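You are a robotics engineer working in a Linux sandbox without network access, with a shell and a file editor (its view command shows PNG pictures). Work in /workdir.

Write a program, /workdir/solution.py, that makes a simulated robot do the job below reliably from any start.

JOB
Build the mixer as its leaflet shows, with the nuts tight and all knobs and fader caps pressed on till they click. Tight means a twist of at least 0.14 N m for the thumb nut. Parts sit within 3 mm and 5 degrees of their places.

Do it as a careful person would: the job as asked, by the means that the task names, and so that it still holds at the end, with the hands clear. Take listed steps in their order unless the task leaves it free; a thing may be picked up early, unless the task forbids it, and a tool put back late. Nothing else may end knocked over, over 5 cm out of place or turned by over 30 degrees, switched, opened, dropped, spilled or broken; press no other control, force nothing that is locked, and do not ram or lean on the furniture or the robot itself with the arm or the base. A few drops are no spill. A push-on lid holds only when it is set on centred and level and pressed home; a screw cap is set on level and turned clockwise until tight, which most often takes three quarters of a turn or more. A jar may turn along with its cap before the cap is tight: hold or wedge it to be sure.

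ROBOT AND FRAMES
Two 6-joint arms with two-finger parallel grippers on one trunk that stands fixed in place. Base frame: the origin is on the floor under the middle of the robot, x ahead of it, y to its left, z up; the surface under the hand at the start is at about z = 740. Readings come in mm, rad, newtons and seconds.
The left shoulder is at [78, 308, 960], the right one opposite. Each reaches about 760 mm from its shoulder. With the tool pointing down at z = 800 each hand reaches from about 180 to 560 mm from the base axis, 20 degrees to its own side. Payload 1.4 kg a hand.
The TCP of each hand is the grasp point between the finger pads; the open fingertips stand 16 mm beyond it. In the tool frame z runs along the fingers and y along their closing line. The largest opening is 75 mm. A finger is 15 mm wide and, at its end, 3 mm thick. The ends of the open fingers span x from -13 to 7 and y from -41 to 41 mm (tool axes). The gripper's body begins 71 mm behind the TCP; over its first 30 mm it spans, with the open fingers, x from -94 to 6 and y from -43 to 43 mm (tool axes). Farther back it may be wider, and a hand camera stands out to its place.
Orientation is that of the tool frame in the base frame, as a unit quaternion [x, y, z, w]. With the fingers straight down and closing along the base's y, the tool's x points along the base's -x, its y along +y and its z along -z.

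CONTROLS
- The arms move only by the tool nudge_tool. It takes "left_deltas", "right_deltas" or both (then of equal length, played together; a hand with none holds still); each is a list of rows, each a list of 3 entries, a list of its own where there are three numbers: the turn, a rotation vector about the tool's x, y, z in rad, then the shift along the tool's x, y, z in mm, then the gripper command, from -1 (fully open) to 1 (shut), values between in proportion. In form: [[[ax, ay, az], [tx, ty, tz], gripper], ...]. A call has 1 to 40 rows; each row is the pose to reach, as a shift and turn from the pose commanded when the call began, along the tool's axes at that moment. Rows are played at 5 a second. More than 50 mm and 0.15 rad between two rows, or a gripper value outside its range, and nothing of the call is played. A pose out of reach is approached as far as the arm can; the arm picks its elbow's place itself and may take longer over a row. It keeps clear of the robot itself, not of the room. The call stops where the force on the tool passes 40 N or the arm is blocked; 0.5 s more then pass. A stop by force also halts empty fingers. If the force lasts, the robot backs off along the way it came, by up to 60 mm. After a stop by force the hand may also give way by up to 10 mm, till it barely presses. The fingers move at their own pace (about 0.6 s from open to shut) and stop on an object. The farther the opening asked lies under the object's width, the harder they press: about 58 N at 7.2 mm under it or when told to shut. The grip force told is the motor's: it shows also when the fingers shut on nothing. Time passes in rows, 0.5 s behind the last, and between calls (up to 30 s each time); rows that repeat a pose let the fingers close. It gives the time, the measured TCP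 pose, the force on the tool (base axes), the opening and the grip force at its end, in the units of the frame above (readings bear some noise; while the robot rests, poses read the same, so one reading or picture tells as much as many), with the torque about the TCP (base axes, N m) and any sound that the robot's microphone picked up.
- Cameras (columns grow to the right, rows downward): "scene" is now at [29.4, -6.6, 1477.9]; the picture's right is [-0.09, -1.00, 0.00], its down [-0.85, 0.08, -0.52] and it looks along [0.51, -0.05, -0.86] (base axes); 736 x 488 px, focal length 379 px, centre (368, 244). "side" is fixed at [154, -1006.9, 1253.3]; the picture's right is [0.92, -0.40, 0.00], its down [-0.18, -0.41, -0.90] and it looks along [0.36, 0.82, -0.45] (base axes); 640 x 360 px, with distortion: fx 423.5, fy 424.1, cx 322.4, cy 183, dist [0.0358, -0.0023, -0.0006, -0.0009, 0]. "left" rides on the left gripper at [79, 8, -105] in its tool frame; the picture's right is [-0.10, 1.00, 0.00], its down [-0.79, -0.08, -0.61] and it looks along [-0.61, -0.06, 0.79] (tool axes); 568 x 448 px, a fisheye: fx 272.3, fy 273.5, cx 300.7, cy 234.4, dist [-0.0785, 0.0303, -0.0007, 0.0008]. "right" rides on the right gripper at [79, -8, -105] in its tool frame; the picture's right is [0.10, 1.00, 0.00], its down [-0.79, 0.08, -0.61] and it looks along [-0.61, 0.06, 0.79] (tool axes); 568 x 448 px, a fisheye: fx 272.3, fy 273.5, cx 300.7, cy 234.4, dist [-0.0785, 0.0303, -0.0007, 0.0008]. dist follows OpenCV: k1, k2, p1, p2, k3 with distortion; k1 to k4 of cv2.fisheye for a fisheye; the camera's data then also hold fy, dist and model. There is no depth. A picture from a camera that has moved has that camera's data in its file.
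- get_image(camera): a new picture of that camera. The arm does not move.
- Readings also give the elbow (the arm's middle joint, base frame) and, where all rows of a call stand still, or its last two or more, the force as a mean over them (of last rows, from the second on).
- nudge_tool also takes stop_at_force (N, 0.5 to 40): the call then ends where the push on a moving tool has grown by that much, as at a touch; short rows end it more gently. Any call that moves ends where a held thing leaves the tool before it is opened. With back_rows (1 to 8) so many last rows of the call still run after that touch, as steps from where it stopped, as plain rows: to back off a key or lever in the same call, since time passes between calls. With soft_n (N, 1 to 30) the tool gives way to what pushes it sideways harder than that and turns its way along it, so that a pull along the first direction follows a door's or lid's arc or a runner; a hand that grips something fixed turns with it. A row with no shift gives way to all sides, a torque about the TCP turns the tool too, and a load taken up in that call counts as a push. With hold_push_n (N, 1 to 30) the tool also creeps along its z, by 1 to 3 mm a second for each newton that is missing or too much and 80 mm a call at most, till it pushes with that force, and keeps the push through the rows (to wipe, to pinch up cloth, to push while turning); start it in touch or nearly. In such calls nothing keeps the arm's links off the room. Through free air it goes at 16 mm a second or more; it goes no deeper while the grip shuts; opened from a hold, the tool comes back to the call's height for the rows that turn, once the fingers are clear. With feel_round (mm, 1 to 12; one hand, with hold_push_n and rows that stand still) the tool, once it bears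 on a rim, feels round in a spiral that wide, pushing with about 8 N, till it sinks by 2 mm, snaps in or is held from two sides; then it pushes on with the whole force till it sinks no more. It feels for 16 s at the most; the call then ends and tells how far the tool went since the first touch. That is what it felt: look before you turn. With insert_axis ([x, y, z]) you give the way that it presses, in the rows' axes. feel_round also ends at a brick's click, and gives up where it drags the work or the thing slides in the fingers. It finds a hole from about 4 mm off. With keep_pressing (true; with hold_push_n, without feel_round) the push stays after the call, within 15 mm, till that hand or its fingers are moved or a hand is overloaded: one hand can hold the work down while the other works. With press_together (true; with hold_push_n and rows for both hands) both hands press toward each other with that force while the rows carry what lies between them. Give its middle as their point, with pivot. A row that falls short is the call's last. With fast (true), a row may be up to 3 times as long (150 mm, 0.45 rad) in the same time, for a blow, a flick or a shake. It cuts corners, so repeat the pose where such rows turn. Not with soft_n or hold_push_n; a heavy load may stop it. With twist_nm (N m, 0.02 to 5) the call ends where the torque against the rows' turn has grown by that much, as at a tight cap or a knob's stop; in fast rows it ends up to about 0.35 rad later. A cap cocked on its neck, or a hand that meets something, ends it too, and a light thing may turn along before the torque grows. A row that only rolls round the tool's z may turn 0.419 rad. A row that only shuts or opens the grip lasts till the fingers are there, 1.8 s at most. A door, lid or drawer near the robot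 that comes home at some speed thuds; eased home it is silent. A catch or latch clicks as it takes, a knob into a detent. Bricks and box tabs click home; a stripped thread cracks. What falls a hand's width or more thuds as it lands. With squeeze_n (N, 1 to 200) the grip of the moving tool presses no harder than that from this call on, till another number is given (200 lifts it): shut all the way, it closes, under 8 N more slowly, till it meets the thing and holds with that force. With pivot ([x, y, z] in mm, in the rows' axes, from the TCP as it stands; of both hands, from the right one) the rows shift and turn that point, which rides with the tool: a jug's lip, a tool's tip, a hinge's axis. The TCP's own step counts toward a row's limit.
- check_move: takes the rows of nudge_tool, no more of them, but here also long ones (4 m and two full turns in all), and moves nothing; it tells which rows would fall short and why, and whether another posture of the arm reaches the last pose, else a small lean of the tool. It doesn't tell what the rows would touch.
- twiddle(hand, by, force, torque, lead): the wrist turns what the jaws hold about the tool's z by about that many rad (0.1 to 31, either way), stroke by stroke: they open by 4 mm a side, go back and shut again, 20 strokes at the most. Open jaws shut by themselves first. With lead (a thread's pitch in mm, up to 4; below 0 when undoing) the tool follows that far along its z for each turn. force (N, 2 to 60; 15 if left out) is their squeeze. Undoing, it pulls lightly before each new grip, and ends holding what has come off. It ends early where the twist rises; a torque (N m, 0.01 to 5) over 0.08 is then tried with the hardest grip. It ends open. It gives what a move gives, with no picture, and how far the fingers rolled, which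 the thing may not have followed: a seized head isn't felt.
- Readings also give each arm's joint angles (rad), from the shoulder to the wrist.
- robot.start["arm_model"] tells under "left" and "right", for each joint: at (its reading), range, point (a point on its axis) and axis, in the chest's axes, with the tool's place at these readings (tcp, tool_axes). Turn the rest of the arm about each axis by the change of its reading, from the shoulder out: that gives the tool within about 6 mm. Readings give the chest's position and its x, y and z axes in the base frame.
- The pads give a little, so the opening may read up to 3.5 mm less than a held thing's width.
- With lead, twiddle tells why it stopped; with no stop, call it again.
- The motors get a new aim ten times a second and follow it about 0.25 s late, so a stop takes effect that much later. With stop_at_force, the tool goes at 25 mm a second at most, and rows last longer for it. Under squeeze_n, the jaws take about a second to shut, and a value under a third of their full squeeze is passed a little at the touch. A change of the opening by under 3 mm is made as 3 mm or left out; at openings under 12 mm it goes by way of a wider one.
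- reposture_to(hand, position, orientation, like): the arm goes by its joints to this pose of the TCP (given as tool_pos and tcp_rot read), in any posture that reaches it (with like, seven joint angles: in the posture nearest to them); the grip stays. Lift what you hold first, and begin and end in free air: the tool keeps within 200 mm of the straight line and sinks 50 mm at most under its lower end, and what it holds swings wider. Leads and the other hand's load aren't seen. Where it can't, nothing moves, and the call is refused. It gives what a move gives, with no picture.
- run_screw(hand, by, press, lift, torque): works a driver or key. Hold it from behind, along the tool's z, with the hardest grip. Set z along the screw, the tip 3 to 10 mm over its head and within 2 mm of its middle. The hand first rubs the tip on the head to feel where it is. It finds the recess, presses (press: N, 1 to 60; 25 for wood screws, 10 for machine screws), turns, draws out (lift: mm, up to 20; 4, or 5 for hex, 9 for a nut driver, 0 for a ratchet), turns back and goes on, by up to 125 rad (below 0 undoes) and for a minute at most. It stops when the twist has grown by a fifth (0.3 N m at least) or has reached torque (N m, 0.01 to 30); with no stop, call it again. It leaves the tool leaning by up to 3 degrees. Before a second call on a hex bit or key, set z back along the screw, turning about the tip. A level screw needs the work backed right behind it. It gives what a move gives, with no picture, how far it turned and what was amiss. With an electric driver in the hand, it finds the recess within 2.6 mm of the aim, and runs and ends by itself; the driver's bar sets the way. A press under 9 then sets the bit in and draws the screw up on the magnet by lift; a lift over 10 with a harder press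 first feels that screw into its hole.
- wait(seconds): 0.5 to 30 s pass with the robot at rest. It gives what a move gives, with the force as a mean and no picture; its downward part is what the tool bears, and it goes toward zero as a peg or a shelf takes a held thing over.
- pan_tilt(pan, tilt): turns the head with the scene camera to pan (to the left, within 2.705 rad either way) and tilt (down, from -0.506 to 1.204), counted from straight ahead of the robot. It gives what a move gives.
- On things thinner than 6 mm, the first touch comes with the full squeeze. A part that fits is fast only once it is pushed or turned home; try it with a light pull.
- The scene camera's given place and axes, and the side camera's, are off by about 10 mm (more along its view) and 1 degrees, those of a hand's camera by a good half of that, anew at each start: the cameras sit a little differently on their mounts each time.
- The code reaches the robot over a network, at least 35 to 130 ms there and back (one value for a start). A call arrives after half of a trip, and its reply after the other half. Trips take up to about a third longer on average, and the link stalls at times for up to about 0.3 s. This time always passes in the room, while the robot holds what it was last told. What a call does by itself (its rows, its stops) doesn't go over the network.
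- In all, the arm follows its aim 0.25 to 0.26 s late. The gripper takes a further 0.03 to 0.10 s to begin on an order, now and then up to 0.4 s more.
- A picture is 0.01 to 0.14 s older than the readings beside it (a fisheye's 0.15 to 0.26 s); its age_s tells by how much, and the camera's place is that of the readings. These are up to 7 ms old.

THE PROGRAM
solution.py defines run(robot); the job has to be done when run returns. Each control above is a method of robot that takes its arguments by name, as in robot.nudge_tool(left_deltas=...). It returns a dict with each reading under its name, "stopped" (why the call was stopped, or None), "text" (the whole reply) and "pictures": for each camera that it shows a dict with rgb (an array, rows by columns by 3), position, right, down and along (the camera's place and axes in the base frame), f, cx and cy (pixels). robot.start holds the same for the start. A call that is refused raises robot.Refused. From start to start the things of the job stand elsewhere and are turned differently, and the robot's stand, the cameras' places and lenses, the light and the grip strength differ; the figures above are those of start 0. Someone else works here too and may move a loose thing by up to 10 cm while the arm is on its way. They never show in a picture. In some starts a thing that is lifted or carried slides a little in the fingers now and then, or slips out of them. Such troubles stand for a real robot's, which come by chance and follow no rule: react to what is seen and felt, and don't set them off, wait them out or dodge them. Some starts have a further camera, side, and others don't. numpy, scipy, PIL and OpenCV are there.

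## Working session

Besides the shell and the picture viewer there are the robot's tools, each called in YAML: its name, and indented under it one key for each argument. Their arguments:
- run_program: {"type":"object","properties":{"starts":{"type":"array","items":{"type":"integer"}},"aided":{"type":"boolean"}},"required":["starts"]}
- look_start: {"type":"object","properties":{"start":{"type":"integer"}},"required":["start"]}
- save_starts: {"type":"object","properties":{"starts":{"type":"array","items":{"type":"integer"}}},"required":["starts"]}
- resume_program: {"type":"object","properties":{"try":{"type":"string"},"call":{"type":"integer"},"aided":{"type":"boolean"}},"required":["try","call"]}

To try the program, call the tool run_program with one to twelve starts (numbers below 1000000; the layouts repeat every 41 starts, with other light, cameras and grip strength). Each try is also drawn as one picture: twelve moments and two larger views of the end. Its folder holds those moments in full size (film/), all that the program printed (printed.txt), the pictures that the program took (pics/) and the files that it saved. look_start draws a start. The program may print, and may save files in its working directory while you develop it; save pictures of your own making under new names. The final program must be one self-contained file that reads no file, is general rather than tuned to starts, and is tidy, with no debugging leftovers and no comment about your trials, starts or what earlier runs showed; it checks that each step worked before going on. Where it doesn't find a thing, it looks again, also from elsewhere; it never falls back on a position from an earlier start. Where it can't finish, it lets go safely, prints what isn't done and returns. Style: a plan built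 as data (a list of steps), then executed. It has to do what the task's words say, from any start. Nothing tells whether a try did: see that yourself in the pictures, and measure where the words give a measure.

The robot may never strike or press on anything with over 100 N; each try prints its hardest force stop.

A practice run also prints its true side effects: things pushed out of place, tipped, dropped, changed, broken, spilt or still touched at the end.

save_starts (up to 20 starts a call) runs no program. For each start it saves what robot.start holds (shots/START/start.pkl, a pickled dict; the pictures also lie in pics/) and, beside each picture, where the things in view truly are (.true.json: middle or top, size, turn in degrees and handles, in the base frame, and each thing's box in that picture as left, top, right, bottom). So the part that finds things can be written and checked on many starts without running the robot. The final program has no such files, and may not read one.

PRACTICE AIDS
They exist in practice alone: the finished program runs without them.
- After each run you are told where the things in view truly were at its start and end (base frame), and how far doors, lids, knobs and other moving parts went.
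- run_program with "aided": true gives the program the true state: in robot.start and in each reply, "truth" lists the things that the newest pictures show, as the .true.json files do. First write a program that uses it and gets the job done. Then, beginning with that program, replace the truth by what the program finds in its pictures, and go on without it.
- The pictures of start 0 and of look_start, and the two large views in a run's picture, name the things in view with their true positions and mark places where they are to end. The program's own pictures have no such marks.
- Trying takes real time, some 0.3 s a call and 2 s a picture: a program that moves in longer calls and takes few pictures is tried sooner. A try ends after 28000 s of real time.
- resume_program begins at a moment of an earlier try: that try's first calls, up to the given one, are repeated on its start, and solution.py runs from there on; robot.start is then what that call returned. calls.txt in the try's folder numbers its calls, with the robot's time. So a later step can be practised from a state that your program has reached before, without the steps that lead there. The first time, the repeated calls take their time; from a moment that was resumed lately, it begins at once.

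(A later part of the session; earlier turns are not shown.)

```bash
cd /workdir && cat src/i_*.py src/j_*.py
```

```text
# ---------------------------------------------------------------- nuts, knobs and caps

HANDOVER = shift(0, -68, PLATE_TOP)  # a free spot on the faceplate that both hands reach
# Where a part is tried on its pin, ahead and aside of where the camera puts the pin, likeliest first.
SEARCH = [(0, 0)] + sorted(((1.2 * (i + j % 2 / 2), 1.0 * j) for i in range(-3, 4) for j in range(-2, 3)),
                           key=lambda offset: np.hypot(offset[0], 1.4 * offset[1]))[:19]
TIGHTENING = (0.22, 0.3)  # N m, at the nut's first stop and at the one that confirms it


class Assembly(Handling):
    """Puts the small parts on the closed mixer."""

    def fetch(self, seat):
        """Takes a part in a grip that suits its seat, by way of the hand-over spot if need be; gives the arm."""
        self.place_case()
        for _ in range(4):
            part, transfer = self.planner.fitting(seat)
            if np.isfinite(transfer.cost):
                self.pick(part, transfer)
                return transfer.arm
            spot = self.bench.place("case") @ HANDOVER
            options = [(part, self.planner.transfer(part, spot)) for part in self.bench.parts if part.kind == seat.kind]
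            part, transfer = min(options, key=lambda option: option[1].cost)
            if np.isfinite(transfer.cost):
                self.pick(part, transfer)
                self.set_down(transfer.arm, spot)
            else:
                self.draw_in(max((part for part, _ in options), key=lambda part: part.weight))
        raise Trouble(f"the {seat.kind} part is out of reach")

    def touch(self, arm, goal, case):
        """Lowers a hand through a goal until its part bears lightly on something, and takes a look.

        Gives the view, the case's pose in it, and the part's pose in the case's frame.
        """
        arm.drop_to(shift(z=4) @ goal)
        for depth in (7, 13):
            arm.move(shift(z=-depth) @ goal, step=2.1, rest=2)
            if gap_between(goal, arm.pose)[5] > 2.5 - depth:
                break
        view = View(arm)
        seen = view.camera @ locate(view.picture, self.bench.model("case") + GROUND, inv(view.camera) @ case,
                                    (0.005, 0.005, 0.01, 2, 2, 1.5), [view.fingers, *view.held], 8, 0, 0, 1).pose
        return view, seen, inv(seen) @ view.tool @ arm.load.pose

    def thread(self, arm, seat):
        """Slips the part in a hand over its pin; gives the case's pose.

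        A first touch beside the hole tells how high the part sits in the fingers, which the camera alone cannot.
        """
        case, pin = self.hover(arm, "case", seat.top, 12, 2.0), seat.top[:3, 3]
        across, make_up = (seat.top @ inv(arm.load.pose))[:3, 1] * [1, 1, 0], np.zeros(3)
        for _ in range(4):
            view, seen, part = self.touch(arm, case @ shift(*4.5 * across + make_up) @ seat.top @ inv(arm.load.pose), case)
            astray = (part[:3, 3] - pin) @ across - 4.5
            make_up -= 0.65 * astray * across
            if abs(astray) < 1.8:
                break
        if abs(astray) > 1.8 or abs(part[2, 3] - pin[2]) > 7:
            raise Trouble(f"the {seat.kind} part does not meet its pin")
        sight = part[:3, 3] + 8 * UP - (inv(seen) @ view.camera)[:3, 3]
        self.refit(view, "case", seen, inv(view.tool) @ seen @ shift(*sight * (pin[2] - part[2, 3]) / sight[2]) @ part)
        goal, levels = seat.top @ inv(arm.load.pose), [0.0]
        for ahead, aside in SEARCH:
            wanted = ahead * np.cross(across, UP) + aside * across
            off = self.touch(arm, case @ shift(*wanted + make_up) @ goal, case)[2][:3, 3] - pin
            if off[2] < np.median(levels) - (1.15 if seat.kind == "nut" else 4):
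                if norm(off[:2]) < 3.5:
                    return case
                break
            levels.append(off[2])
            make_up += 0.7 * np.clip(wanted - off, -2, 2) * [1, 1, 0]
        raise Trouble(f"the {seat.kind} part does not go over its pin")

    def height_on_pin(self, view, case, seat):
        """How far over its seat a picture shows a part, or None. case: the case's pose in the camera's frame."""
        home = case @ seat.home
        others = [view.fingers, (self.bench.model("case", without=seat) + GROUND, case)]
        fits = [Fit(view.picture, PART_MODELS[seat.kind], home, (0.005, 0.005, 0.02, 0.5, 0.5, 8), others, home @ shift(z=z),
                    (4, 3, 2, 2), 2.0) for z in (0, 3, 6)]
        fit = max(fits, key=lambda fit: fit.quality)
        return (inv(home) @ fit.pose)[2, 3] if fit.quality > 0.45 and view.is_coloured_like(seat.kind, fit.pose) else None

    def leave_on_pin(self, arm, seat):
        """Lets go of a part that is on its pin, and looks whether it has stayed there."""
        self.let_go(arm, arm.opening + 13, 85)
        self.bench.fitted.append(seat)
        if self.height_on_pin(*self.look_at_case(arm), seat) is None:
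            if all(self.height_on_pin(*self.look_at_case(other, anew=True), seat) is None for other in self.rig.arms):
                self.bench.fitted.remove(seat)
                raise Trouble(f"the {seat.kind} part has not stayed on its pin")

    def press(self, arm, goal, clicks):
        """Presses down beyond a goal, harder and harder, until the count of clicks has grown."""
        for depth in range(8, 52, 4):
            if self.rig.clicks > clicks or arm.force[2] > 33 or gap_between(goal, arm.pose)[5] < -7:
                break
            if arm.move(shift(z=-depth) @ goal, step=2.1, rest=2)["stopped"]:
                break
        return self.rig.clicks > clicks

    def fit_knob(self, seat):
        """Puts a knob or a fader cap on its pin and presses it on until it clicks."""
        if seat not in self.bench.fitted:
            arm = self.fetch(seat)
            clicks = self.rig.clicks
            case = self.thread(arm, seat)
            seat.fast = self.press(arm, case @ seat.home @ inv(arm.load.pose), clicks)
            self.leave_on_pin(arm, seat)
        if not seat.fast:
            top = seat.home @ shift(z=max(solid.corners[:, 2].max() for solid in PART_MODELS[seat.kind]))
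            arm, hold = self.planner.poke(top)
            self.park(self.rig.other(arm))
            goal = self.hover(arm, "case", top @ hold, 16, 1.0, 0) @ top @ hold
            seat.fast = self.press(arm, goal, self.rig.clicks)
            self.let_go(arm, 0)
        if not seat.fast:
            raise Trouble(f"the {seat.kind} part does not click")

    def fit_nut(self, seat):
        """Starts a thumb nut on its stud, runs it down and tightens it."""
        if seat not in self.bench.fitted:
            arm = self.fetch(seat)
            home = self.thread(arm, seat) @ seat.home
            poses = home @ shift(z=-2) @ turned(np.arange(0, -2.5, -0.13)) @ inv(home) @ arm.pose
            relief = self.bench.obstacles()
            relief[norm(GRID - home[:2, 3], axis=-1) < 16] = PLATE_TOP
            free = (ease(poses, arm.side) > 0) & (clearance(poses, arm.opening + 13, relief) > 0)
            arm.move(*shift(z=-4) @ poses[:max(np.logical_and.accumulate(free).sum(), 1)], twist_nm=0.3)
            self.leave_on_pin(arm, seat)
        self.screw_down(seat)

    def screw_down(self, seat):
        """Turns a nut stroke by stroke until the twist has risen twice running, and looks whether it is down."""
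        arm, hold, angle = self.planner.stroke(seat)
        holds = seat.home @ shift(z=1.5) @ turned(np.linspace(0, -angle, int(angle / 0.135) + 2)) @ hold
        self.park(self.rig.other(arm))
        case = self.hover(arm, "case", holds[0], 22, 1.5, 32)
        arm.lower(case @ holds[0])
        stops = 0
        for _ in range(int(20 * np.pi / angle)):
            aims = [arm.aim_for(T) for T in case @ holds]
            reached = int(np.argmin([norm(gap_between(arm.aim, aim)[:3]) for aim in aims]))
            back = [arm.aim] * 2 + aims[reached::-1] + aims[:1]
            self.rig.play({arm: back + aims[:1] * 2}, [32] * len(back) + [0] * 2, squeeze_n=200)
            if not 14 < arm.opening < 22:
                raise Trouble("the fingers missed the nut")
            reply = self.rig.play({arm: aims + aims[-1:]}, twist_nm=TIGHTENING[stops])
            stops = stops + 1 if "torque grew" in (reply["stopped"] or "") else 0
            if stops == len(TIGHTENING):
                break
        self.let_go(arm, 32, 85)
        height = self.height_on_pin(*self.look_at_case(arm), seat)
        seat.fast = stops == len(TIGHTENING) and height is not None and height < 2.5
        if not seat.fast:
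            raise Trouble("the nut is not tight")

    def inspect(self):
        """Looks the finished mixer over with both hands and takes them out of the way."""
        unseen = list(self.bench.fitted)
        for arm in self.rig.arms:
            view, case = self.look_at_case(arm, anew=True)
            heights = {seat: self.height_on_pin(view, case, seat) for seat in unseen}
            unseen = [seat for seat, height in heights.items() if height is None or height > 3.5]
            self.park(arm)
        if unseen:
            raise Trouble("not seen in place: " + ", ".join(seat.kind for seat in unseen))

    def free_hands(self):
        """Puts down whatever the hands hold and parks them."""
        for arm in self.rig.arms:
            if arm.load:
                self.put_back(arm)
            elif arm.pose[2, 3] < TABLE + CRUISE - 15:
                self.let_go(arm, max(arm.width, min(arm.opening + 13, FULL_OPENING)))
        for arm in self.rig.arms:
            self.park(arm)

    def give_up(self):
        """Frees the hands; what cannot be put back is lowered until it touches, and left there."""
        try:
            self.free_hands()
        except self.rig.setbacks:
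            for arm in self.rig.arms:
                if arm.load:
                    arm.load = None
                    arm.move(shift(z=TABLE + 10 - arm.pose[2, 3]) @ arm.pose, step=4, stop_at_force=15)
                arm.grip(min(arm.opening + 13, FULL_OPENING))
                arm.move(backed(arm.pose, 40), step=10)

    def put_back(self, arm):
        bench, load = self.bench, arm.load
        arm.relax()
        if load.kind == "card":
            self.rest_card(arm, self.planner.rest_for_card(arm))
        elif load.kind == "plate":
            now, place = levelled(arm.pose @ load.pose), bench.place("plate")
            height = OVER_CASE if now[2, 3] > TABLE + 8 else 0.0
            now[2, 3] = TABLE
            paths = [glide(now, place, turn) for turn in turns_between(now, place)]
            self.carry_plate(arm, max(paths, key=lambda path: min(ease(path @ inv(load.pose), arm.side).min(), 0)), height)
            self.leave_plate(arm, place)
        else:
            arm.rise(95)
            self.set_down(arm, self.planner.spot_for(arm))


# ---------------------------------------------------------------- the plan

ROLLS = (0.0, 0.8, -0.8, 0.4, -0.4, 1.2, -1.2)  # the wrists' favourite roll in each attempt at a step, so that no two are alike
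CHANNELS = COLUMNS[:3]


def make_plan():
    """The leaflet's steps: what each is called, the method that does it and that method's arguments."""
    return [
        ("case in front of the robot", Assembly.place_case),
        *[(f"card of channel {k + 1}", Assembly.fit_card, k) for k in range(3)],
        ("main card", Assembly.fit_card, 3),
        ("faceplate", Assembly.fit_plate),
        *[(f"thumb nut {k + 1}", Assembly.fit_nut, Seat("nut", x, y)) for k, (x, y) in enumerate(STUDS)],
        *[(f"red gain knob {k + 1}", Assembly.fit_knob, Seat("red", x, GAIN_ROW)) for k, x in enumerate(CHANNELS)],
        *[(f"blue tone knob {k + 1}", Assembly.fit_knob, Seat("blue", x, TONE_ROW)) for k, x in enumerate(CHANNELS)],
        ("black main knob", Assembly.fit_knob, Seat("black", COLUMNS[3], MAIN_ROW)),
        ("yellow knob", Assembly.fit_knob, Seat("yellow", COLUMNS[3], GAIN_ROW)),
        *[(f"fader cap {k + 1}", Assembly.fit_knob, Seat("cap", x, FADER_ROW)) for k, x in enumerate(CHANNELS)],
        ("last look", Assembly.inspect),
    ]


def carry_out(work, title, action, *arguments):
    """Does one step; after a setback it frees the hands, looks round again and has another go."""
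    for attempt, work.rig.favourite_roll in enumerate(ROLLS):
        try:
            if attempt or work.bench.table is None:
                work.free_hands()
                work.bench.survey()
            action(work, *arguments)
            return True
        except work.rig.setbacks as trouble:
            print(f"{title}: {trouble}")
    return False


def run(robot):
    work, plan = Assembly(robot), make_plan()
    for done, step in enumerate(plan):
        if not carry_out(work, *step):
            work.give_up()
            print("Not done:", ", ".join(title for title, *_ in plan[done:]))
            return
    print("The mixer is built.")
```

```bash
cd /workdir && cat src/d_*.py
```

```text
# ---------------------------------------------------------------- the robot

LOOSE = (0.2, 0.2, 0.2, 50, 50, 50)
FULL_OPENING = 75.0
CRUISE = 130.0  # the height over the table at which the TCP clears everything of the kit
TRIM_LIMIT = np.array([0.1, 0.1, 0.1, 15, 15, 15])
BACKDROP = ([box((-5e3, 5e3), (-5e3, 5e3), (900, 910), (120, 125, 130), (120, 125, 130), tracked=False)], np.eye(4))


class Calibration:
    """A Kalman filter for the errors of both arms' readings and the places of the large things."""

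    ARM_SPREAD = np.array([0.03, 0.03, 0.04, 0.06, 0.04, 0.05, 0.002, 0.006, 0.012, 0.012, 0.004, 0.008])
    NOISE = np.diag([0.004, 0.004, 0.003, 1.2, 1.2, 1.0]) ** 2
    THINGS = ("case", "rack", "plate")

    def __init__(self):
        self.state = np.zeros(2 * len(self.ARM_SPREAD) + 3 * len(self.THINGS))
        self.covariance = np.diag(np.r_[self.ARM_SPREAD, self.ARM_SPREAD, np.ones(3 * len(self.THINGS))] ** 2)
        for side in SIGNS:  # the fingertips are only some millimetres from where they are read
            self.update(self.effects(hand_pose((420, 200 * side, 850), 0, 0), side)[3:], np.zeros(3), 25 * np.eye(3))

    def update(self, H, surprise, noise):
        S = H @ self.covariance @ H.T + noise
        if surprise @ np.linalg.solve(S, surprise) > 60:
            return False
        gain = self.covariance @ H.T @ inv(S)
        self.state += gain @ surprise
        self.covariance -= gain @ S @ gain.T
        return True

    def slot(self, thing):
        first = 2 * len(self.ARM_SPREAD) + 3 * self.THINGS.index(thing)
        return slice(first, first + 3)

    def place(self, thing):
        return on_table(*self.state[self.slot(thing)])

    def put(self, thing, T, spread=30.0):
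        slot = self.slot(thing)
        self.state[slot] = *T[:2, 3], yaw_of(T)
        self.covariance[slot], self.covariance[:, slot] = 0, 0
        self.covariance[slot, slot] = np.diag([spread, spread, spread / 200]) ** 2

    def loosen(self, thing, spread):
        slot = self.slot(thing)
        self.covariance[slot, slot] += np.diag([spread, spread, spread / 150]) ** 2

    def effects(self, reading, side):
        """How joint offsets, sag under the arm's weight and a leaning base would move the tool."""
        q = backward(reading, side)
        J = forward(q, side)[1]
        lever = -(J[5] + np.cross(J[:3].T, reading[:3, :3] @ [-35, 0, -100])[:, 2]) / 100
        lever[1:3] += np.array([5.8 * np.sin(q[1]), 0]) + 1.8 * np.sin(q[1] + q[2] - FOREARM_BEND)
        arm = reading[:3, 3] - ARM_BASE * [1, side, 1]
        H, first = np.zeros((6, len(self.state))), len(self.ARM_SPREAD) * (side < 0)
        H[:, first:first + len(self.ARM_SPREAD)] = np.c_[J, (J * lever)[:, 1:5],
                                                         np.vstack([np.eye(3), np.cross(np.eye(3), arm).T])[:, :2]]
        return H

    def true_pose(self, reading, side):
        return moved(reading, self.effects(reading, side) @ self.state)

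    def reading_for(self, T, side):
        reading = T
        for _ in range(4):
            reading = moved(T, -self.effects(reading, side) @ self.state)
        return reading

    def learn(self, thing, reading, side, thing_in_tool, height=0.0):
        """Takes in one sighting; says whether it agreed with what is known."""
        place, slot = self.place(thing) @ shift(z=height), self.slot(thing)
        seen = place @ inv(thing_in_tool)
        surprise = gap_between(self.true_pose(reading, side), seen)
        H = self.effects(reading, side)
        H[3:5, slot][:, :2] = -np.eye(2)
        H[:, slot.stop - 1] = -np.r_[UP, np.cross(UP, seen[:3, 3] - place[:3, 3])]
        return self.update(H, surprise, self.NOISE)


class Load:
    """What a hand holds: its model, its pose in the tool's frame and the range of its width in the fingers."""

    def __init__(self, kind, solids, hold, least, most):
        self.kind, self.solids, self.pose, self.least, self.most = kind, solids, inv(hold), least, most


class Arm:
    """One arm with its gripper and camera. Its goals are true poses; `aim` is what it was last told."""

    def __init__(self, rig, name, side):
        self.rig, self.name, self.side = rig, name, side
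        self.read(rig.robot.start)
        self.aim, self.width = self.reading, self.opening
        self.trim, self.table_tint, self.load = np.zeros(6), None, None
        self.table_side = np.inf  # how far out the table ends on this arm's side; a wall may stand there
        self.tool_in_camera = inv(Picture(rig.robot.start["pictures"][name]).pose) @ self.reading

    def read(self, reply):
        turn, place = reply[self.name + "_tcp_rot"], reply[self.name + "_tool_pos"]
        self.reading = pose(Rotation.from_quat(turn).as_matrix(), place)
        self.opening = reply[self.name + "_opening"]
        self.force = np.array(reply[self.name + "_wrist_force"])

    @property
    def pose(self):
        return self.rig.calibration.true_pose(self.reading, self.side)

    @property
    def camera(self):
        return self.pose @ inv(self.tool_in_camera)

    def aim_for(self, goal):
        return moved(self.rig.calibration.reading_for(goal, self.side), self.trim)

    def move(self, *goals, **options):
        return self.rig.move({self: goals}, **options)

    def settle(self, goal, within=0.8, turn=0.5 * DEG, tries=5, known=False):
        """Goes to a goal and takes out what friction and sag leave over. known: it was told to go there."""
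        for k in range(tries):
            if (k or not known) and "blocked" in (self.move(goal)["stopped"] or ""):
                raise Trouble(f"the {self.name} arm is blocked")
            miss = gap_between(self.pose, goal)
            if norm(miss[3:]) < within and norm(miss[:3]) < turn:
                break
            if k < tries - 1:
                self.trim = np.clip(self.trim + 0.8 * miss, -TRIM_LIMIT, TRIM_LIMIT)

    def drop_to(self, goal):
        """Comes down to a goal from above, again and again until friction leaves the hand right there."""
        for _ in range(5):
            self.move(shift(z=8) @ goal, goal, step=4.1)
            miss = gap_between(self.pose, goal)
            self.trim = np.clip(self.trim + 0.8 * miss, -TRIM_LIMIT, TRIM_LIMIT)
            if norm(miss[3:5]) < 0.6 and abs(miss[5]) < 1.5:
                break

    def room_aside(self, poses):
        """How far the gripper, its camera and the wrist's motor stay within the table's side, for one tool pose or many."""
        points = self.side * (HAND_CORNERS @ np.swapaxes(poses, -1, -2))[..., 1]
        wrist = poses[..., :2, 3] - poses[..., :2, :3] @ TCP_FROM_WRIST - ARM_BASE[:2] * [1, self.side]
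        motor = ARM_BASE[1] + 35 + self.side * wrist[..., 1] * (1 + 70 / norm(wrist, axis=-1))
        return self.table_side - np.maximum(points.max(-1), motor)

    def off_the_wall(self, T):
        return shift(y=self.side * min(self.room_aside(T) - 15, 0)) @ T

    def within_reach(self, T):
        """The pose T, drawn back towards the shoulder if the arm cannot take it with ease."""
        T = self.off_the_wall(T)
        inward = ARM_BASE[:2] * [1, self.side] - T[:2, 3]
        for back in range(0, 160, 2):
            nearer = shift(*(inward * back / norm(inward))) @ T
            if ease(nearer, self.side) > 0:
                return nearer
        raise Trouble(f"the {self.name} arm does not reach")

    def raised(self, T, height=CRUISE):
        return self.within_reach(shift(z=max(0, TABLE + height - T[2, 3])) @ T)

    def way_to(self, goal, height=CRUISE, step=35):
        """Up, across by even turns of the joints, and down."""
        start = self.pose if self.pose[2, 3] > TABLE + height else self.raised(self.pose, height)
        end = self.raised(goal, height)
        a, b = backward(start, self.side), backward(end, self.side)
        count = int(max(norm(gap_between(start, end)[3:]) / step, abs(b - a).max() / 0.12)) + 1
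        return [self.off_the_wall(forward(a + (b - a) * k / count, self.side)[0]) for k in range(count + 1)] + [goal]

    def follow(self, way, width=None, **options):
        if self.move(*way, width=width, **options)["stopped"]:
            raise Trouble(f"the {self.name} arm was stopped on its way")

    def travel(self, goal, width=None):
        self.follow(self.way_to(goal), width)

    def lower(self, goal):
        """Goes the last bit of the way gently, and gives up if the hand meets something."""
        self.move(goal, step=6, stop_at_force=20)
        if norm(gap_between(self.pose, goal)[3:]) > 4.5:
            self.move(goal, step=3, stop_at_force=12)
            if norm(gap_between(self.pose, goal)[3:]) > 4.5:
                raise Trouble(f"the {self.name} hand met something")
        self.settle(goal, 1.2, 1 * DEG, 2, known=True)

    def relax(self):
        """Takes the push off whatever the hand touches; the arm springs back by about 0.3 mm a newton."""
        for _ in range(3):
            self.move(shift(z=0.5 + 0.3 * max(self.force[2], 0)) @ self.pose, step=4, rest=2)
            if self.force[2] < 6:
                break

    def rise(self, height=CRUISE):
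        clear = self.within_reach(backed(self.pose, 24))
        self.move(clear, self.raised(clear, height), step=20)

    def grip(self, width, squeeze=200):
        return self.rig.play({self: [self.aim] * (7 if squeeze < 200 else 3)}, width, squeeze_n=squeeze)

    def picture(self):
        return self.rig.picture(self.name)

    def fingers(self):
        return finger_model(self.opening), self.tool_in_camera

    def carried(self):
        return [(self.load.solids, self.tool_in_camera @ self.load.pose)] if self.load else []

    def find_fingers(self, picture):
        """Learns from the fingers' outline how the camera really sits on the gripper."""
        fit = locate(picture, finger_model(self.opening), self.tool_in_camera, (0.008, 0.008, 0.008, 5, 5, 5),
                     [BACKDROP], slide=35, roll=0, zoom=0.12)
        if fit.quality > 0.7:
            self.tool_in_camera = fit.pose


class Rig:
    """The robot's controls, with both arms' readings kept up to date."""

    def __init__(self, robot):
        self.robot, self.calibration, self.clicks = robot, Calibration(), 0
        self.favourite_roll, self.setbacks = 0.0, (Trouble, ValueError, robot.Refused)
        self.left, self.right = self.arms = Arm(self, "left", 1), Arm(self, "right", -1)

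    def other(self, arm):
        return self.left if arm is self.right else self.right

    def call(self, control, **arguments):
        reply = getattr(self.robot, control)(**arguments)
        for arm in self.arms:
            arm.read(reply)
        self.clicks += any(sound in str(reply.get("heard")) for sound in ("snap", "click"))
        return reply

    def check_loads(self, reply):
        for arm in self.arms:
            if arm.load and (arm.opening < arm.load.least or "left the tool" in (reply["stopped"] or "")):
                lost, arm.load = arm.load, None
                raise Trouble(f"the {lost.kind} slipped out of the {arm.name} hand")

    def picture(self, camera):
        return Picture(self.robot.get_image(camera=camera)["pictures"][camera])

    def move(self, routes, width=None, step=40.0, turn=0.14, rest=1, **options):
        """Takes each arm through its goals on straight lines, together; the grip changes on the way."""
        aims = {arm: [arm.aim] + [arm.aim_for(goal) for goal in goals] for arm, goals in routes.items()}
        paths = {arm: [] for arm in routes}
        for leg in range(min(map(len, routes.values()))):
            gaps = {arm: gap_between(*aims[arm][leg:leg + 2]) for arm in routes}
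            count = int(max(max(norm(gap[:3]) / turn, norm(gap[3:]) / step) for gap in gaps.values())) + 1
            for arm, gap in gaps.items():
                paths[arm] += [moved(aims[arm][leg], gap * (k + 1) / count) for k in range(count)]
        return self.play({arm: path + [aims[arm][-1]] * rest for arm, path in paths.items()}, width, **options)

    def drag(self, routes):
        """Follows routes against friction, a stretch at a time; says whether the hands were stopped.

        A hand that sinks under its route is raised, or it would dig in. At the end the hands make up what they trail.
        """
        lags = {arm: np.zeros(3) for arm in routes}
        for last in range(0, min(map(len, routes.values())) + 3, 4):
            stretches = {arm: np.array(goals[max(last - 3, 0):last + 1]) for arm, goals in routes.items()}
            if self.move({arm: shift(z=lags[arm][2]) @ goals for arm, goals in stretches.items()}, step=14, rest=2)["stopped"]:
                return True
            for arm, goals in stretches.items():
                lags[arm] = np.clip(gap_between(arm.pose, goals[-1])[3:] + lags[arm] * UP, (-35, -35, 0), (35, 35, 22))
        ends = {arm: [shift(*lags[arm]) @ goals[-1]] for arm, goals in routes.items()}
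        return max(norm(lag[:2]) for lag in lags.values()) > 5 and bool(self.move(ends, step=10, rest=3)["stopped"])

    def play(self, paths, width=None, **options):
        for first in range(0, max(map(len, paths.values())), 40):
            rows = {}
            for arm, path in paths.items():
                widths = np.broadcast_to(arm.width if width is None else width, len(path))[first:first + 40]
                steps, arm.width = [untwist(inv(arm.aim) @ aim) for aim in path[first:first + 40]], widths[-1]
                grips = np.clip(1 - 2 * widths / FULL_OPENING, -1, 1).tolist()
                rows[arm.name + "_deltas"] = [[s[:3].tolist(), s[3:].tolist(), grip] for s, grip in zip(steps, grips)]
            reply = self.call("nudge_tool", **rows, **options)
            if "out of reach" in reply["text"]:
                reply["stopped"] = reply["stopped"] or "out of reach"
            for arm, path in paths.items():
                arm.aim = arm.reading if reply["stopped"] else path[first:first + 40][-1]
            self.check_loads(reply)
            if reply["stopped"]:
                break
        return reply
```

```bash
cd /workdir && cat src/f_*.py; cat hx.py
```

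```text
# ---------------------------------------------------------------- what is known of the bench

TALL, BODY_FRONT = 400.0, 158.0
MAIN_SLOT = 2  # of the rack
# Where the hands look from: x, y (mirrored for the right hand), z, yaw and tilt in degrees.
OUTLOOKS = ((350, 410, 950, 0, 0), (500, 420, 950, 5, 20), (400, 330, 970, 10, 18), (430, 240, 950, -30, 20),
            (470, 130, 920, 10, 24), (350, 120, 930, -10, 2), (390, 70, 940, -12, 20))
PARKING = (330, 410, 950, 0, 0)
FAIR_FIT = {"case": 0.5, "rack": 0.52, "plate": 0.6, "card": 0.52}  # the least share of a thing's edges that a picture must show


def outlook(arm, x, y, z, yaw, tilt):
    return arm.within_reach(hand_pose((x, y * arm.side, z), yaw * arm.side * DEG, tilt * DEG))


def agreed(sightings):
    """The parts that several sightings add up to."""
    def support(part, radius):
        return sum(other.weight for other in sightings if other.kind == part.kind and norm(other.place - part.place) < radius)

    parts = []
    for part in sorted(sightings, key=lambda part: -support(part, 16) - support(part, 5) - part.weight):
        if all(norm(other.place - part.place) > 20 + 8 * (support(part, 5) < 0.5) for other in parts):
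            parts.append(Part(part.kind, part.pose, support(part, 16)))
    return parts


class Bench:
    """Where things are, how far the mixer is built, and where there is room."""

    def __init__(self, rig):
        self.rig, self.calibration = rig, rig.calibration
        self.racked, self.carded, self.closed = set(range(4)), set(), False
        self.fitted, self.parts = [], []
        self.table = self.low = None
        self.stray = None  # the pose of a card that is neither in the rack nor fitted
        self.chance = np.random.default_rng(0)

    def things(self):
        return ["case", "rack"] + ([] if self.closed else ["plate"])

    def place(self, thing):
        return self.stray if thing == "card" else self.calibration.place(thing)

    @property
    def main_is_out(self):
        return MAIN_SLOT not in self.racked and 3 not in self.carded

    def model(self, thing, without=None):
        if thing == "plate":
            return plate_model()
        if thing == "rack":
            return rack_model() + [s for k in self.racked for s in card_model(k == MAIN_SLOT, RACK_SLOTS[k], RACK_FLOOR)]
        if self.closed:
            return closed_model() + [s.at(seat.home) for seat in self.fitted if seat is not without for s in PART_MODELS[seat.kind]]
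        return case_model() + [s for k in self.carded for s in card_model(k == 3, COLUMNS[k], CASE_FLOOR)]

    def scene(self, without=()):
        strays = [] if self.stray is None or "card" in without else [(stray_model(self.main_is_out), self.stray)]
        return [(self.model(thing), self.place(thing)) for thing in self.things() if thing not in without] + strays

    def fit(self, view, thing, guess, slide=30):
        others = [view.fingers, *view.held] + [(solids, inv(view.camera) @ T) for solids, T in self.scene(self.things())]
        return locate(view.picture, self.model(thing) + GROUND, inv(view.camera) @ guess, LOOSE, others, slide)

    def fit_stray(self, view, guess, slide=8):
        others = [(solids, inv(view.camera) @ T) for solids, T in self.scene(["card"]) + [(GROUND, on_table(0, 0))]]
        return locate(view.picture, stray_model(self.main_is_out), inv(view.camera) @ guess, (0.1, 0.15, 0.1, 6, 6, 6),
                      [view.fingers, *others], slide, 0, 0, 2)

    def likely_strays(self, views):
        """The views that show most of a stray card's colours, and poses of it that climbed towards those colours."""
        marks = card_marks(self.main_is_out)
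        board = next(iter(marks))
        scene = [([s for s in solids if not 1.1 < s.colours[0, 0] / s.colours[0, 1] < 2], T) for solids, T in self.scene()]
        images = {view: view.evidence(marks, scene) for view in views}
        areas = {view: view.on_grid(images[view][board] > 0.5, 25) * self.table * (norm(GRID - view.camera[:2, 3], axis=-1) < 450)
                 for view in views}
        views = sorted(views, key=lambda view: -areas[view].sum())[:5]
        likelihood = sum(areas[view] for view in views).ravel().astype(float) + 1e-9

        def scores(poses):
            total = 0
            for (tint, points), view in itertools.product(marks.items(), views):
                pixels = view.pixels_of((poses @ np.c_[points, np.ones(len(points))].T)[:, :3].swapaxes(1, 2)).astype(np.float32)
                total += cv2.remap(images[view][tint], pixels, None, cv2.INTER_LINEAR).mean(1) * (1 if tint == board else 0.4)
            return total

        count, middle = 20000, shift(z=18)
        places = GRID.reshape(-1, 2)[self.chance.choice(len(likelihood), count, p=likelihood / likelihood.sum())]
        turns = Rotation.from_euler("ZXY", self.chance.uniform(-1, 1, (count, 3)) * (180, 15, 110), degrees=True)
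        poses = twists(np.c_[turns.as_rotvec(), places, TABLE + self.chance.uniform(0, 60, count)]) @ inv(middle)
        poses = poses[np.argsort(-scores(poses))[:200]]
        for size in np.geomspace(1, 0.15, 24):
            steps = self.chance.normal(0, size, (12, len(poses), 6)) * (0.12, 0.4, 0.12, 7, 12, 7)
            steps[0] = 0
            trials = poses @ middle @ twists(steps) @ inv(middle)
            poses = trials[scores(trials.reshape(-1, 4, 4)).reshape(12, -1).argmax(0), np.arange(len(poses))]
        distinct = []
        for T in poses[np.argsort(-scores(poses))]:
            if len(distinct) < 5 and all(abs(apply(T - other, [(0, -80, 0), (0, 80, 0), (0, 0, 60)])).max() > 14 for other in distinct):
                distinct.append(T)
        return views[:3], distinct

    def find_stray(self, views):
        """The pose of the missing card, be it fallen over or back in a slot."""
        views, guesses = self.likely_strays(views)
        guesses += [self.place("rack") @ shift(x, 0, RACK_FLOOR) for k, x in enumerate(RACK_SLOTS) if k not in self.racked]
        guesses += [self.place("case") @ shift(COLUMNS[len(self.carded)], 0, CASE_FLOOR)]
        trials = []
        for guess in guesses:
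            fits = {view: self.fit_stray(view, guess) for view in views}
            best = max(views, key=lambda view: fits[view].merit)
            trials.append((sum(max(fit.quality - 0.35, 0) * fit.merit for fit in fits.values()), fits[best], best))
        _, fit, view = max(trials, key=lambda trial: trial[0])
        found = view.camera @ fit.pose
        sunk = TABLE - min(apply(found, solid.corners)[:, 2].min() for solid in card_model(self.main_is_out))
        if fit.quality < FAIR_FIT["card"] or sunk > 15:
            raise Trouble("the missing card is not to be seen")
        return shift(z=max(sunk, 0)) @ found

    def learn(self, view, thing, fit):
        return self.calibration.learn(thing, view.reading, view.arm.side, inv(view.arm.tool_in_camera) @ fit.pose)

    def search(self, views, thing, rival=None):
        """Finds a large thing anywhere in the pictures and notes its place; gives its view and fit."""
        mark = {"case": ("pale", (125, 90), 50) if self.closed else ("green", (122, 86), 20),
                "rack": ("wood", (88, 83), 12), "plate": ("pale", (125, 90), 2)}[thing]
        rectangles = sorted(((*view.best_rectangle(*mark), view) for view in views), key=lambda r: -r[0])
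        for score, T, view in rectangles[:3]:
            turns = np.arange(0, 360, 90 if thing == "rack" else 180) * DEG
            fits = [self.fit(view, thing, T @ pose(about_z(turn)), 25) for turn in turns if score > 0.15]
            fits = [fit for fit in fits + [rival] if fit and fit.quality > FAIR_FIT[thing] + 0.06 * (fit is not rival)
                    and len(fit.outline) > 100 and lean_of(view.camera @ fit.pose) < 12 * DEG and abs((view.camera @ fit.pose)[2, 3] - TABLE) < 35]
            if fits:
                fit = max(fits, key=lambda f: f.quality + view.likeness(self.model(thing), f.pose))
                if not self.learn(view, thing, fit):
                    self.calibration.put(thing, view.camera @ fit.pose, 60)
                    if not self.learn(view, thing, fit):
                        continue
                return view, fit
        return None

    def sight(self, view, thing):
        """The pose of a large thing in a view, be it where it was expected or not."""
        if thing == "card":
            fit = self.fit_stray(view, self.stray, 20)
            if fit.quality < 0.7 * FAIR_FIT[thing]:  # from close by, much of it lies in the hand's shadow
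                raise Trouble("the card is not where it was")
            self.stray = view.camera @ fit.pose
            return self.stray
        self.calibration.loosen(thing, 0.4)
        fit = self.fit(view, thing, self.place(thing), 20)
        if fit.quality < FAIR_FIT[thing] + 0.12 or not self.learn(view, thing, fit):
            found = self.search([view], thing, fit)
            if found is None:
                raise Trouble(f"the {thing} is not where it was")
            fit = found[1]
        return view.camera @ fit.pose

    def survey(self):
        """Looks the table over with both hands, from other places each time, and maps it."""
        views, (left, right) = [], self.rig.arms
        for places in zip(OUTLOOKS, OUTLOOKS[::-1]):
            aside = self.chance.uniform(-1, 1, 5) * (25, 25, 10, 10, 3) * (self.table is not None)
            reply = self.rig.move({arm: [outlook(arm, *(place + aside))] for arm, place in zip((left, right), places)}, 0, rest=3)
            if reply["stopped"]:
                raise Trouble("an arm was stopped while looking round")
            views += [View(left), View(right)]
        left.move(outlook(left, *PARKING))
        self.take_in(views)

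    def take_in(self, views):
        """Makes the map anew from a round of pictures."""
        riding = [(part.kind, inv(self.place("case")) @ part.pose) for part in self.parts if part.pose[2, 3] > TABLE + 30]
        self.stray = None
        for thing in self.things():
            found = self.search(views, thing)
            if found is None:
                raise Trouble(f"the {thing} is not to be seen")
            for view in sorted(views, key=lambda v: v.arm is not found[0].arm):
                if view is not found[0] and self.shows(view, thing):
                    fit = self.fit(view, thing, self.place(thing))
                    if fit.quality > 0.7 and len(fit.outline) > 150:
                        self.learn(view, thing, fit)
        self.map_table(views)
        if len(self.racked) + len(self.carded) < len(COLUMNS):
            self.stray = self.find_stray(views)
        self.parts = agreed([part for view in views for part in view.parts(self.scene(), self.table)])
        self.parts += [Part(kind, self.place("case") @ T) for kind, T in riding]

    def notice(self, view):
        """Brings the loose parts that a view shows up to date, and gives them."""
        noticed = []
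        for seen in view.parts(self.scene(), self.table):
            nearest = min(self.parts, key=lambda part: norm(part.place - seen.place), default=None)
            if nearest is None or norm(nearest.place - seen.place) > 20:
                if seen.weight > 1.5:
                    self.parts.append(seen)
                    noticed.append(seen)
            elif nearest.kind == seen.kind and seen.weight > 1.5 and nearest not in noticed:
                nearest.pose = seen.pose
                noticed.append(nearest)
        return noticed

    def shows(self, view, thing):
        corners = apply(self.place(thing), [(x, y, 20) for x in (-90, 0, 90) for y in (-70, 0, 70)])
        return view.picture.shows(view.pixels_of(corners)).sum() >= 7 and norm(corners[4] - view.camera[:3, 3]) < 520

    def map_table(self, views):
        """Marks the table's top, and all room on it and before it that has nothing tall in it."""
        bare = sum(view.on_grid(view.masks["table"] & ~view.covered(), 0) for view in views) > 0.8
        bare = cv2.morphologyEx(bare.astype(np.uint8), cv2.MORPH_OPEN, disc(8))
        known = bare | (self.relief(self.scene(), np.zeros(bare.shape, np.float32)) > 0)
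        labels, stats = cv2.connectedComponentsWithStats(cv2.morphologyEx(known, cv2.MORPH_CLOSE, disc(45)))[1:3]
        low = labels == 1 + stats[1:, cv2.CC_STAT_AREA].argmax()
        hull = cv2.convexHull(np.argwhere(low & bare)[:, ::-1].astype(np.int32))
        self.table = cv2.fillConvexPoly(np.zeros_like(bare), hull, 1) > 0
        for arm in self.rig.arms:
            arm.table_side = (GRID[self.table & (GRID[..., 0] < 560)][:, 1] * arm.side).max()
        low |= ~np.logical_or.accumulate(low) & low.any(0)
        self.low = (cv2.morphologyEx(low.astype(np.uint8), cv2.MORPH_CLOSE, disc(10)) > 0) & (GRID[..., 0] > BODY_FRONT)

    def obstacles(self, without=()):
        """The relief of everything on the bench, a little wider than it is."""
        parts = [(PART_MODELS[part.kind], part.pose) for part in self.parts if part not in without and "parts" not in without]
        return cv2.dilate(self.relief(self.scene(without) + parts), disc(CELL))

    def relief(self, scene, heights=None):
        """The height of what stands on each cell of the grid."""
        heights = np.where(self.low, 0, TALL).astype(np.float32) if heights is None else heights
        for corners in sorted((apply(T, s.corners) for solids, T in scene for s in solids), key=lambda c: c[:, 2].max()):
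            outline = cv2.convexHull(np.round((corners[:, 1::-1] - GRID_CORNER[::-1]) / CELL * 16).astype(np.int32))
            cv2.fillConvexPoly(heights, outline, float(corners[:, 2].max() - TABLE), shift=4)
        return heights


import json,pickle,time,numpy as np
import mixer as M
from mixer import *
np.set_printoptions(precision=2,suppress=True,linewidth=170)
class Log:
    def __init__(s,robot): s.r=robot; s.start=robot.start; s.Refused=robot.Refused; s.f=open('log.jsonl','w'); s.n=0; s.t=0; s.w('start',{},robot.start); s.last=robot.start
    def w(s,n,k,r):
        d={a:b for a,b in r.items() if a not in('pictures','text')}; d['extra']=extra(r)
        s.f.write(json.dumps({'n':s.n,'call':n,'args':{a:(len(b) if a.endswith('deltas') else b) for a,b in k.items()},'r':d},default=lambda o:o.tolist())+'\n'); s.f.flush()
    def __getattr__(s,n):
        def f(**k):
            r=getattr(s.r,n)(**k); s.n+=1; s.w(n,k,r); s.last=r; s.t=r.get('time',s.t); return r
        return f
def extra(r): return [l[:400] for l in r['text'].split('\n') if l and not l.startswith(('left_','right_','time','chest','head','left joints','right joints','stops so far','stopped in row'))]
def find(r,n): return [t for t in r['truth'] if t['name']==n]
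def say(a,t='',goal=None):
    r=a.rig.robot.last; g=gap_between(a.aim,a.reading) if goal is None else gap_between(goal,a.pose)
    print(t,a.name[0],'#%d'%a.rig.robot.n,'p',a.pose[:3,3].round(1),'e',g[3:].round(1),(g[:3]/DEG).round(1),'F',a.force,'op',a.opening,(r.get('stopped') or '')[8:90],*extra(r))
MODELS={'rack':rack_model()+[b for x in RACK_SLOTS for b in card_model(x==22,x,6)]+GROUND,'case':case_model()+GROUND,'plate':plate_model()+GROUND}
def init(rig,st):
    for n,k,off in(('main card','rack',-22),('mixer case','case',0),('faceplate','plate',0)):
        t=find(st,n)[0]; rig.calibration.put(k,on_table(*t['centre'][:2],t['yaw']*DEG)@shift(off))
    for a in rig.arms: a.find_fingers(Picture(st['pictures'][a.name]))
def see(a,k,slide=40,model=None,others=(),pic=None):
    pic=pic or a.picture(); cal=a.rig.calibration; g=inv(a.camera)@cal.place(k)
    f=locate(pic,model or MODELS[k],g,LOOSE,[a.fingers(),*others],slide); X=inv(a.tool_in_camera)@f.pose
    ok=f.quality>.6 and cal.learn(k,a.reading,a.side,X); W=a.pose@X; d=gap_between(cal.place(k),W)
    print(' see',k,'#%d'%a.rig.robot.n,'q%.2f'%f.quality,len(f.outline),ok,'mis%.0f'%getattr(cal,'misfit',0),'jump',(f.pose@inv(g)@a.tool_in_camera-a.tool_in_camera)[:3,3].round(1),'res',d[3:].round(1),(d[:3]/DEG).round(1))
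    return W
def dump(rig,name,**k):
    st=dict(cal=rig.calibration,arms=[{a:b for a,b in vars(x).items() if a!='rig'} for x in rig.arms],k=k); pickle.dump(st,open(f'st_{name}.pkl','wb')); print('DUMP',name,rig.robot.n)
def restore(robot,path):
    st=pickle.load(open(path,'rb')); rig=Rig.__new__(Rig); rig.robot=robot; rig.calibration=st['cal']; rig.arms=[]
    for d in st['arms']: a=Arm.__new__(Arm); vars(a).update(d); a.rig=rig; rig.arms.append(a)
    rig.left,rig.right=rig.arms; return rig,st['k']
def tip(place,yaw,tilt): return hand_pose(place,yaw*DEG,tilt*DEG)@shift(-1,0,-16)
def held(a,model,guess,t='',pic=None,slide=20):
    pic=pic or a.picture(); f=locate(pic,model,a.tool_in_camera@guess,(.1,.1,.1,10,10,10),[a.fingers()],slide); X=inv(a.tool_in_camera)@f.pose; d=untwist(inv(guess)@X)
    print(' held',t,'#%d'%a.rig.robot.n,'q%.2f'%f.quality,len(f.outline),d[3:].round(1),(d[:3]/DEG).round(1),'world lean',(rotation_vector(inv(levelled(a.pose@X))@a.pose@X)/DEG).round(1)); return X,pic
MODELS['closed']=closed_model()+GROUND
def part_on_table(a,kind,p,yaw=0,slide=30):
    pic=a.picture(); C=a.camera; g=inv(C)@on_table(p[0],p[1],yaw)
    f=locate(pic,PART_MODELS[kind]+GROUND,g,(1e-3,1e-3,.5 if kind=='cap' else 1e-3,30,30,.7),[a.fingers()],slide,roll=0,zoom=0)
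    W=C@f.pose; r=W[:3,3]-C[:3,3]; w=C[:3,3]+r*(740-C[2,3])/r[2]
    f=Fit(pic,PART_MODELS[kind]+GROUND,inv(C)@on_table(w[0],w[1],yaw_of(W)),(1e-3,1e-3,.5 if kind=='cap' else 1e-3,30,30,.7),[a.fingers()],spacing=2,reaches=(4,2.5,2)); W=C@f.pose
    print(' part',kind,'#%d'%a.rig.robot.n,'q%.2f'%f.quality,len(f.outline),W[:3,3].round(1),'moved',(W[:2,3]-p[:2]).round(1),'yaw %.1f'%(yaw_of(W)/DEG)); return levelled(W)
def part_held(a,kind,X,pic=None,sp=(.02,.02,.02,3,3,1)):
    pic=pic or a.picture(); f=Fit(pic,PART_MODELS[kind],a.tool_in_camera@X,sp,[a.fingers()],spacing=2,reaches=(6,4,2.5,2)); Y=inv(a.tool_in_camera)@f.pose; d=untwist(inv(X)@Y)
    print(' held',kind,'#%d'%a.rig.robot.n,'q%.2f'%f.quality,len(f.outline),d[3:].round(1),(d[:3]/DEG).round(1)); return Y,pic
def truly(robot,n,near):
    ts=find(robot.last,n); t=min(ts,key=lambda t:norm(np.subtract(t['centre'][:2],near[:2]))) if ts else None; print(' truth',t and {k:v for k,v in t.items() if k not in('name','size','box')})
import functools,traceback
def trace(robot,cls,names,fmt=None):
    for n in names:
        def wrap_(f,n=n):
            @functools.wraps(f)
            def g(self,*a,**k):
                n0=robot.n
                try: r=f(self,*a,**k)
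                except Exception as e: print(f'[{n0}-{robot.n}] {n} RAISED {e!r}'); raise
                print(f'[{n0}-{robot.n}]',n,*[short(x) for x in a],'->',short(r) if r is not None else ''); return r
            return g
        setattr(cls,n,wrap_(getattr(cls,n)))
def short(x):
    if isinstance(x,Arm): return x.name[0].upper()+'(op%.1f)'%x.opening
    if isinstance(x,Part): return '%s(%.0f,%.0f)'%(x.kind,*x.place)
    if isinstance(x,Transfer): return 'T(%s,%.0f,w%d,tilt%.0f)'%(x.arm.name[0],x.cost,x.width,np.arccos(-x.take[2,2])/DEG)
    if isinstance(x,Load): return x.kind
    if isinstance(x,Seat): return '%s@%d,%d'%(x.kind,*x.home[:2,3])
    if isinstance(x,View): return 'v'+x.arm.name[0]
    if isinstance(x,np.ndarray) and x.shape==(4,4): return '(%.1f,%.1f,%.1f;%.1f)'%(*x[:3,3],yaw_of(x)/DEG)
    if isinstance(x,np.ndarray) and x.ndim==3: return 'path%d>%s'%(len(x),short(x[-1]))
    if isinstance(x,float): return '%.2f'%x
    if isinstance(x,(tuple,list)): return '['+' '.join(short(y) for y in x)+']'
    return str(x)[:60]
def verbose(robot):
    old=Bench.learn
    def learn(self,view,thing,fit):
        before=self.place(thing); ok=old(self,view,thing,fit); W=view.camera@fit.pose; d=gap_between(self.place(thing),W); j=gap_between(before,self.place(thing))
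        if self.table is not None or not ok: print('    see',thing,view.arm.name[0],'#%d'%robot.n,'q%.2f'%fit.quality,len(fit.outline),'' if ok else 'REJECTED','jump',j[3:5].round(1),'res',d[3:].round(1),(d[:3]/DEG).round(1))
        return ok
    Bench.learn=learn
    oc=Rig.call
    def call(self,control,**k):
        r=oc(self,control,**k); e=[x for x in extra(r) if not x.startswith('The grip now')]
        e=[x for x in e if not x.startswith('hardest press')]
        if r.get('stopped') or e: print('    #%d'%robot.n,(r.get('stopped') or '')[:150],*e)
        return r
    Rig.call=call
def keep(w,name):
    pickle.dump(dict(bench={k:v for k,v in vars(w.bench).items() if k!='rig'},arms=[{a:b for a,b in vars(x).items() if a!='rig'} for x in w.rig.arms]),open(f'st_{name}.pkl','wb'))
def revive(cls,robot,path):
    st=pickle.load(open(path,'rb')); w=cls.__new__(cls); rig=w.rig=Rig.__new__(Rig); rig.robot=robot; rig.clicks=0; rig.favourite_roll=0; rig.setbacks=(Trouble,ValueError,getattr(robot,'Refused',Trouble)); rig.calibration=st['bench']['calibration']; rig.arms=[]
    for d in st['arms']: a=Arm.__new__(Arm); vars(a).update(d); a.rig=rig; rig.arms.append(a)
    rig.left,rig.right=rig.arms; w.bench=Bench(rig); vars(w.bench).update(st['bench']); w.planner=Planner(w.bench)
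    for a in rig.arms:
        if not hasattr(a,'table_side'): a.table_side=(GRID[w.bench.table][:,1]*a.side).max()
    return w
import contextlib,sys
@contextlib.contextmanager
def quiet(tail=3):
    with open('out.txt','w',buffering=1) as f, contextlib.redirect_stdout(f):
        try: yield
        except Exception: traceback.print_exc(file=sys.stdout)
    print(''.join(l[:200].rstrip()+'\n' for l in open('out.txt').readlines()[-tail:]))
def record(robot):
    old=View.__init__; f=open('views.pkl','wb'); cnt=[0]
    def init(self,arm):
        old(self,arm); pickle.dump(dict(n=robot.n,name=arm.name,position=robot.last['pictures'][arm.name]['position'],tool=self.tool,tic=arm.tool_in_camera,opening=arm.opening,tint=arm.table_tint,load=arm.load and (arm.load.kind,arm.load.pose),things={k:arm.rig.calibration.place(k) for k in Calibration.THINGS},truth=robot.last.get('truth')),f); f.flush()
    View.__init__=init

def margins(robot):
    old=Fit.__init__; f=open('q.txt','w',buffering=1); names={'check_card','refit','height_on_pin','take_plate','watch','check_plate','find_part','find_fingers','touch','rest_card','fit_stray'}
    def init(self,*a,**k):
        old(self,*a,**k); fr=sys._getframe(1)
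        while fr and fr.f_code.co_name not in names: fr=fr.f_back
        if fr:
            L=fr.f_locals; kind=L.get('kind') or getattr(L.get('seat'),'kind',None) or getattr(L.get('load'),'kind','')
            print(robot.n,fr.f_code.co_name,kind or '-','%.2f'%self.quality,id(L.get('seat'))%9973,file=f)
    Fit.__init__=init
def harness(robot):
    robot=Log(robot); verbose(robot); record(robot); margins(robot)
    trace(robot,Handling,'rest_card hover pick set_down draw_in drag_case slide_in check_card take_plate lay_plate leave_plate check_plate'.split())
    trace(robot,Assembly,'thread press height_on_pin screw_down free_hands put_back'.split())
    oh=Assembly.touch; ot=Assembly.thread; cur=[None]
    def thread(self,arm,seat): cur[0]=seat; return ot(self,arm,seat)
    def touch(self,arm,goal,case):
        r=oh(self,arm,goal,case); off=r[2][:3,3]-cur[0].top[:3,3]; ac=(inv(case)@goal)[:3,1]; print('    held (%.1f,%.1f,%.1f)'%(off@np.cross(ac,UP),off@ac,off[2])); return r
    Assembly.touch=touch; Assembly.thread=thread
    os_=Bench.survey; ol=Planner.stray_leg; osi=Bench.sight
    def desc(T): return '%s ypr%s'%(apply(T,(0,0,30)).round(1),Rotation.from_matrix(T[:3,:3]).as_euler('ZXY',degrees=True).round(1))
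    def leg(self,end):
        arm,h,rest=ol(self,end); T=self.bench.stray@h
        print('LEG #%d'%robot.n,desc(self.bench.stray),arm.name,'y%.0f'%apply(h,(1.2,0,12.5))[1],'dir',h[:3,2].round(2),'tilt%.0f'%(np.arccos(-T[2,2])/DEG),'->',rest is not None and desc(rest)); return arm,h,rest
    def sight(self,view,thing):
        r=osi(self,view,thing)
        if thing=='card': print('    see card #%d'%robot.n,desc(r))
        return r
    Planner.stray_leg=leg; Bench.sight=sight; ocl=Handling.close_on
    def close_on(self,arm,load):
        ocl(self,arm,load)
        if load.kind=='card': print('    grip #%d'%robot.n,arm.opening)
    Handling.close_on=close_on
    def survey(self):
        try: os_(self)
        finally: keep(type('W',(),dict(bench=self,rig=self.rig)),'s%d'%robot.n)
        print('SURVEY #%d'%robot.n,*[k+short(self.place(k)) for k in self.things()],*[short(p) for p in self.parts])
    Bench.survey=survey
    oc=M.carry_out; cnt=[0]
    def carry_out(work,title,*a):
        print('STEP',title,'#%d t%.0f'%(robot.n,robot.t)); keep(work,str(robot.n)); return oc(work,title,*a)
    M.carry_out=carry_out
    return robot
def go_on(robot,path,title,count=99):
    w=revive(Assembly,robot,path)
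    for x in w.rig.arms: x.read(robot.start)
    plan=make_plan(); k=[p[0] for p in plan].index(title)
    for step in plan[k:k+count]:
        if not M.carry_out(w,*step): print('GAVE UP',step[0]); w.free_hands(); break
    else: print('built')
def dropper(robot,columns,stop=False,later=()):
    """Practice only: opens the fingers once per listed column, just after the card is lifted."""
    old=Handling.slide_in; todo=set(columns); rng=np.random.default_rng(int(abs(robot.start['left_tool_pos'][0])*10))
    def slide_in(self,arm,seat):
        col=int(np.argmin(abs(np.array(COLUMNS)-seat[0,3])))
        if col in todo:
            todo.discard(col)
            if col in later:
                way=arm.way_to(arm.raised(self.bench.place('case')@seat@inv(arm.load.pose)),step=15); arm.follow(way[:rng.integers(2,len(way)+1)])
            arm.move(shift(*rng.normal(0,2,2))@arm.pose); arm.load=None; arm.grip(arm.opening+7); print('DROPPED',col,'#%d'%robot.n,arm.pose[:3,3].round())
            if stop:
                self.free_hands(); self.bench.survey(); keep(self,'drop'); print('KEPT #%d'%robot.n); raise KeyboardInterrupt
            raise Trouble('the card was dropped on purpose')
        return old(self,arm,seat)
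    Handling.slide_in=slide_in
```

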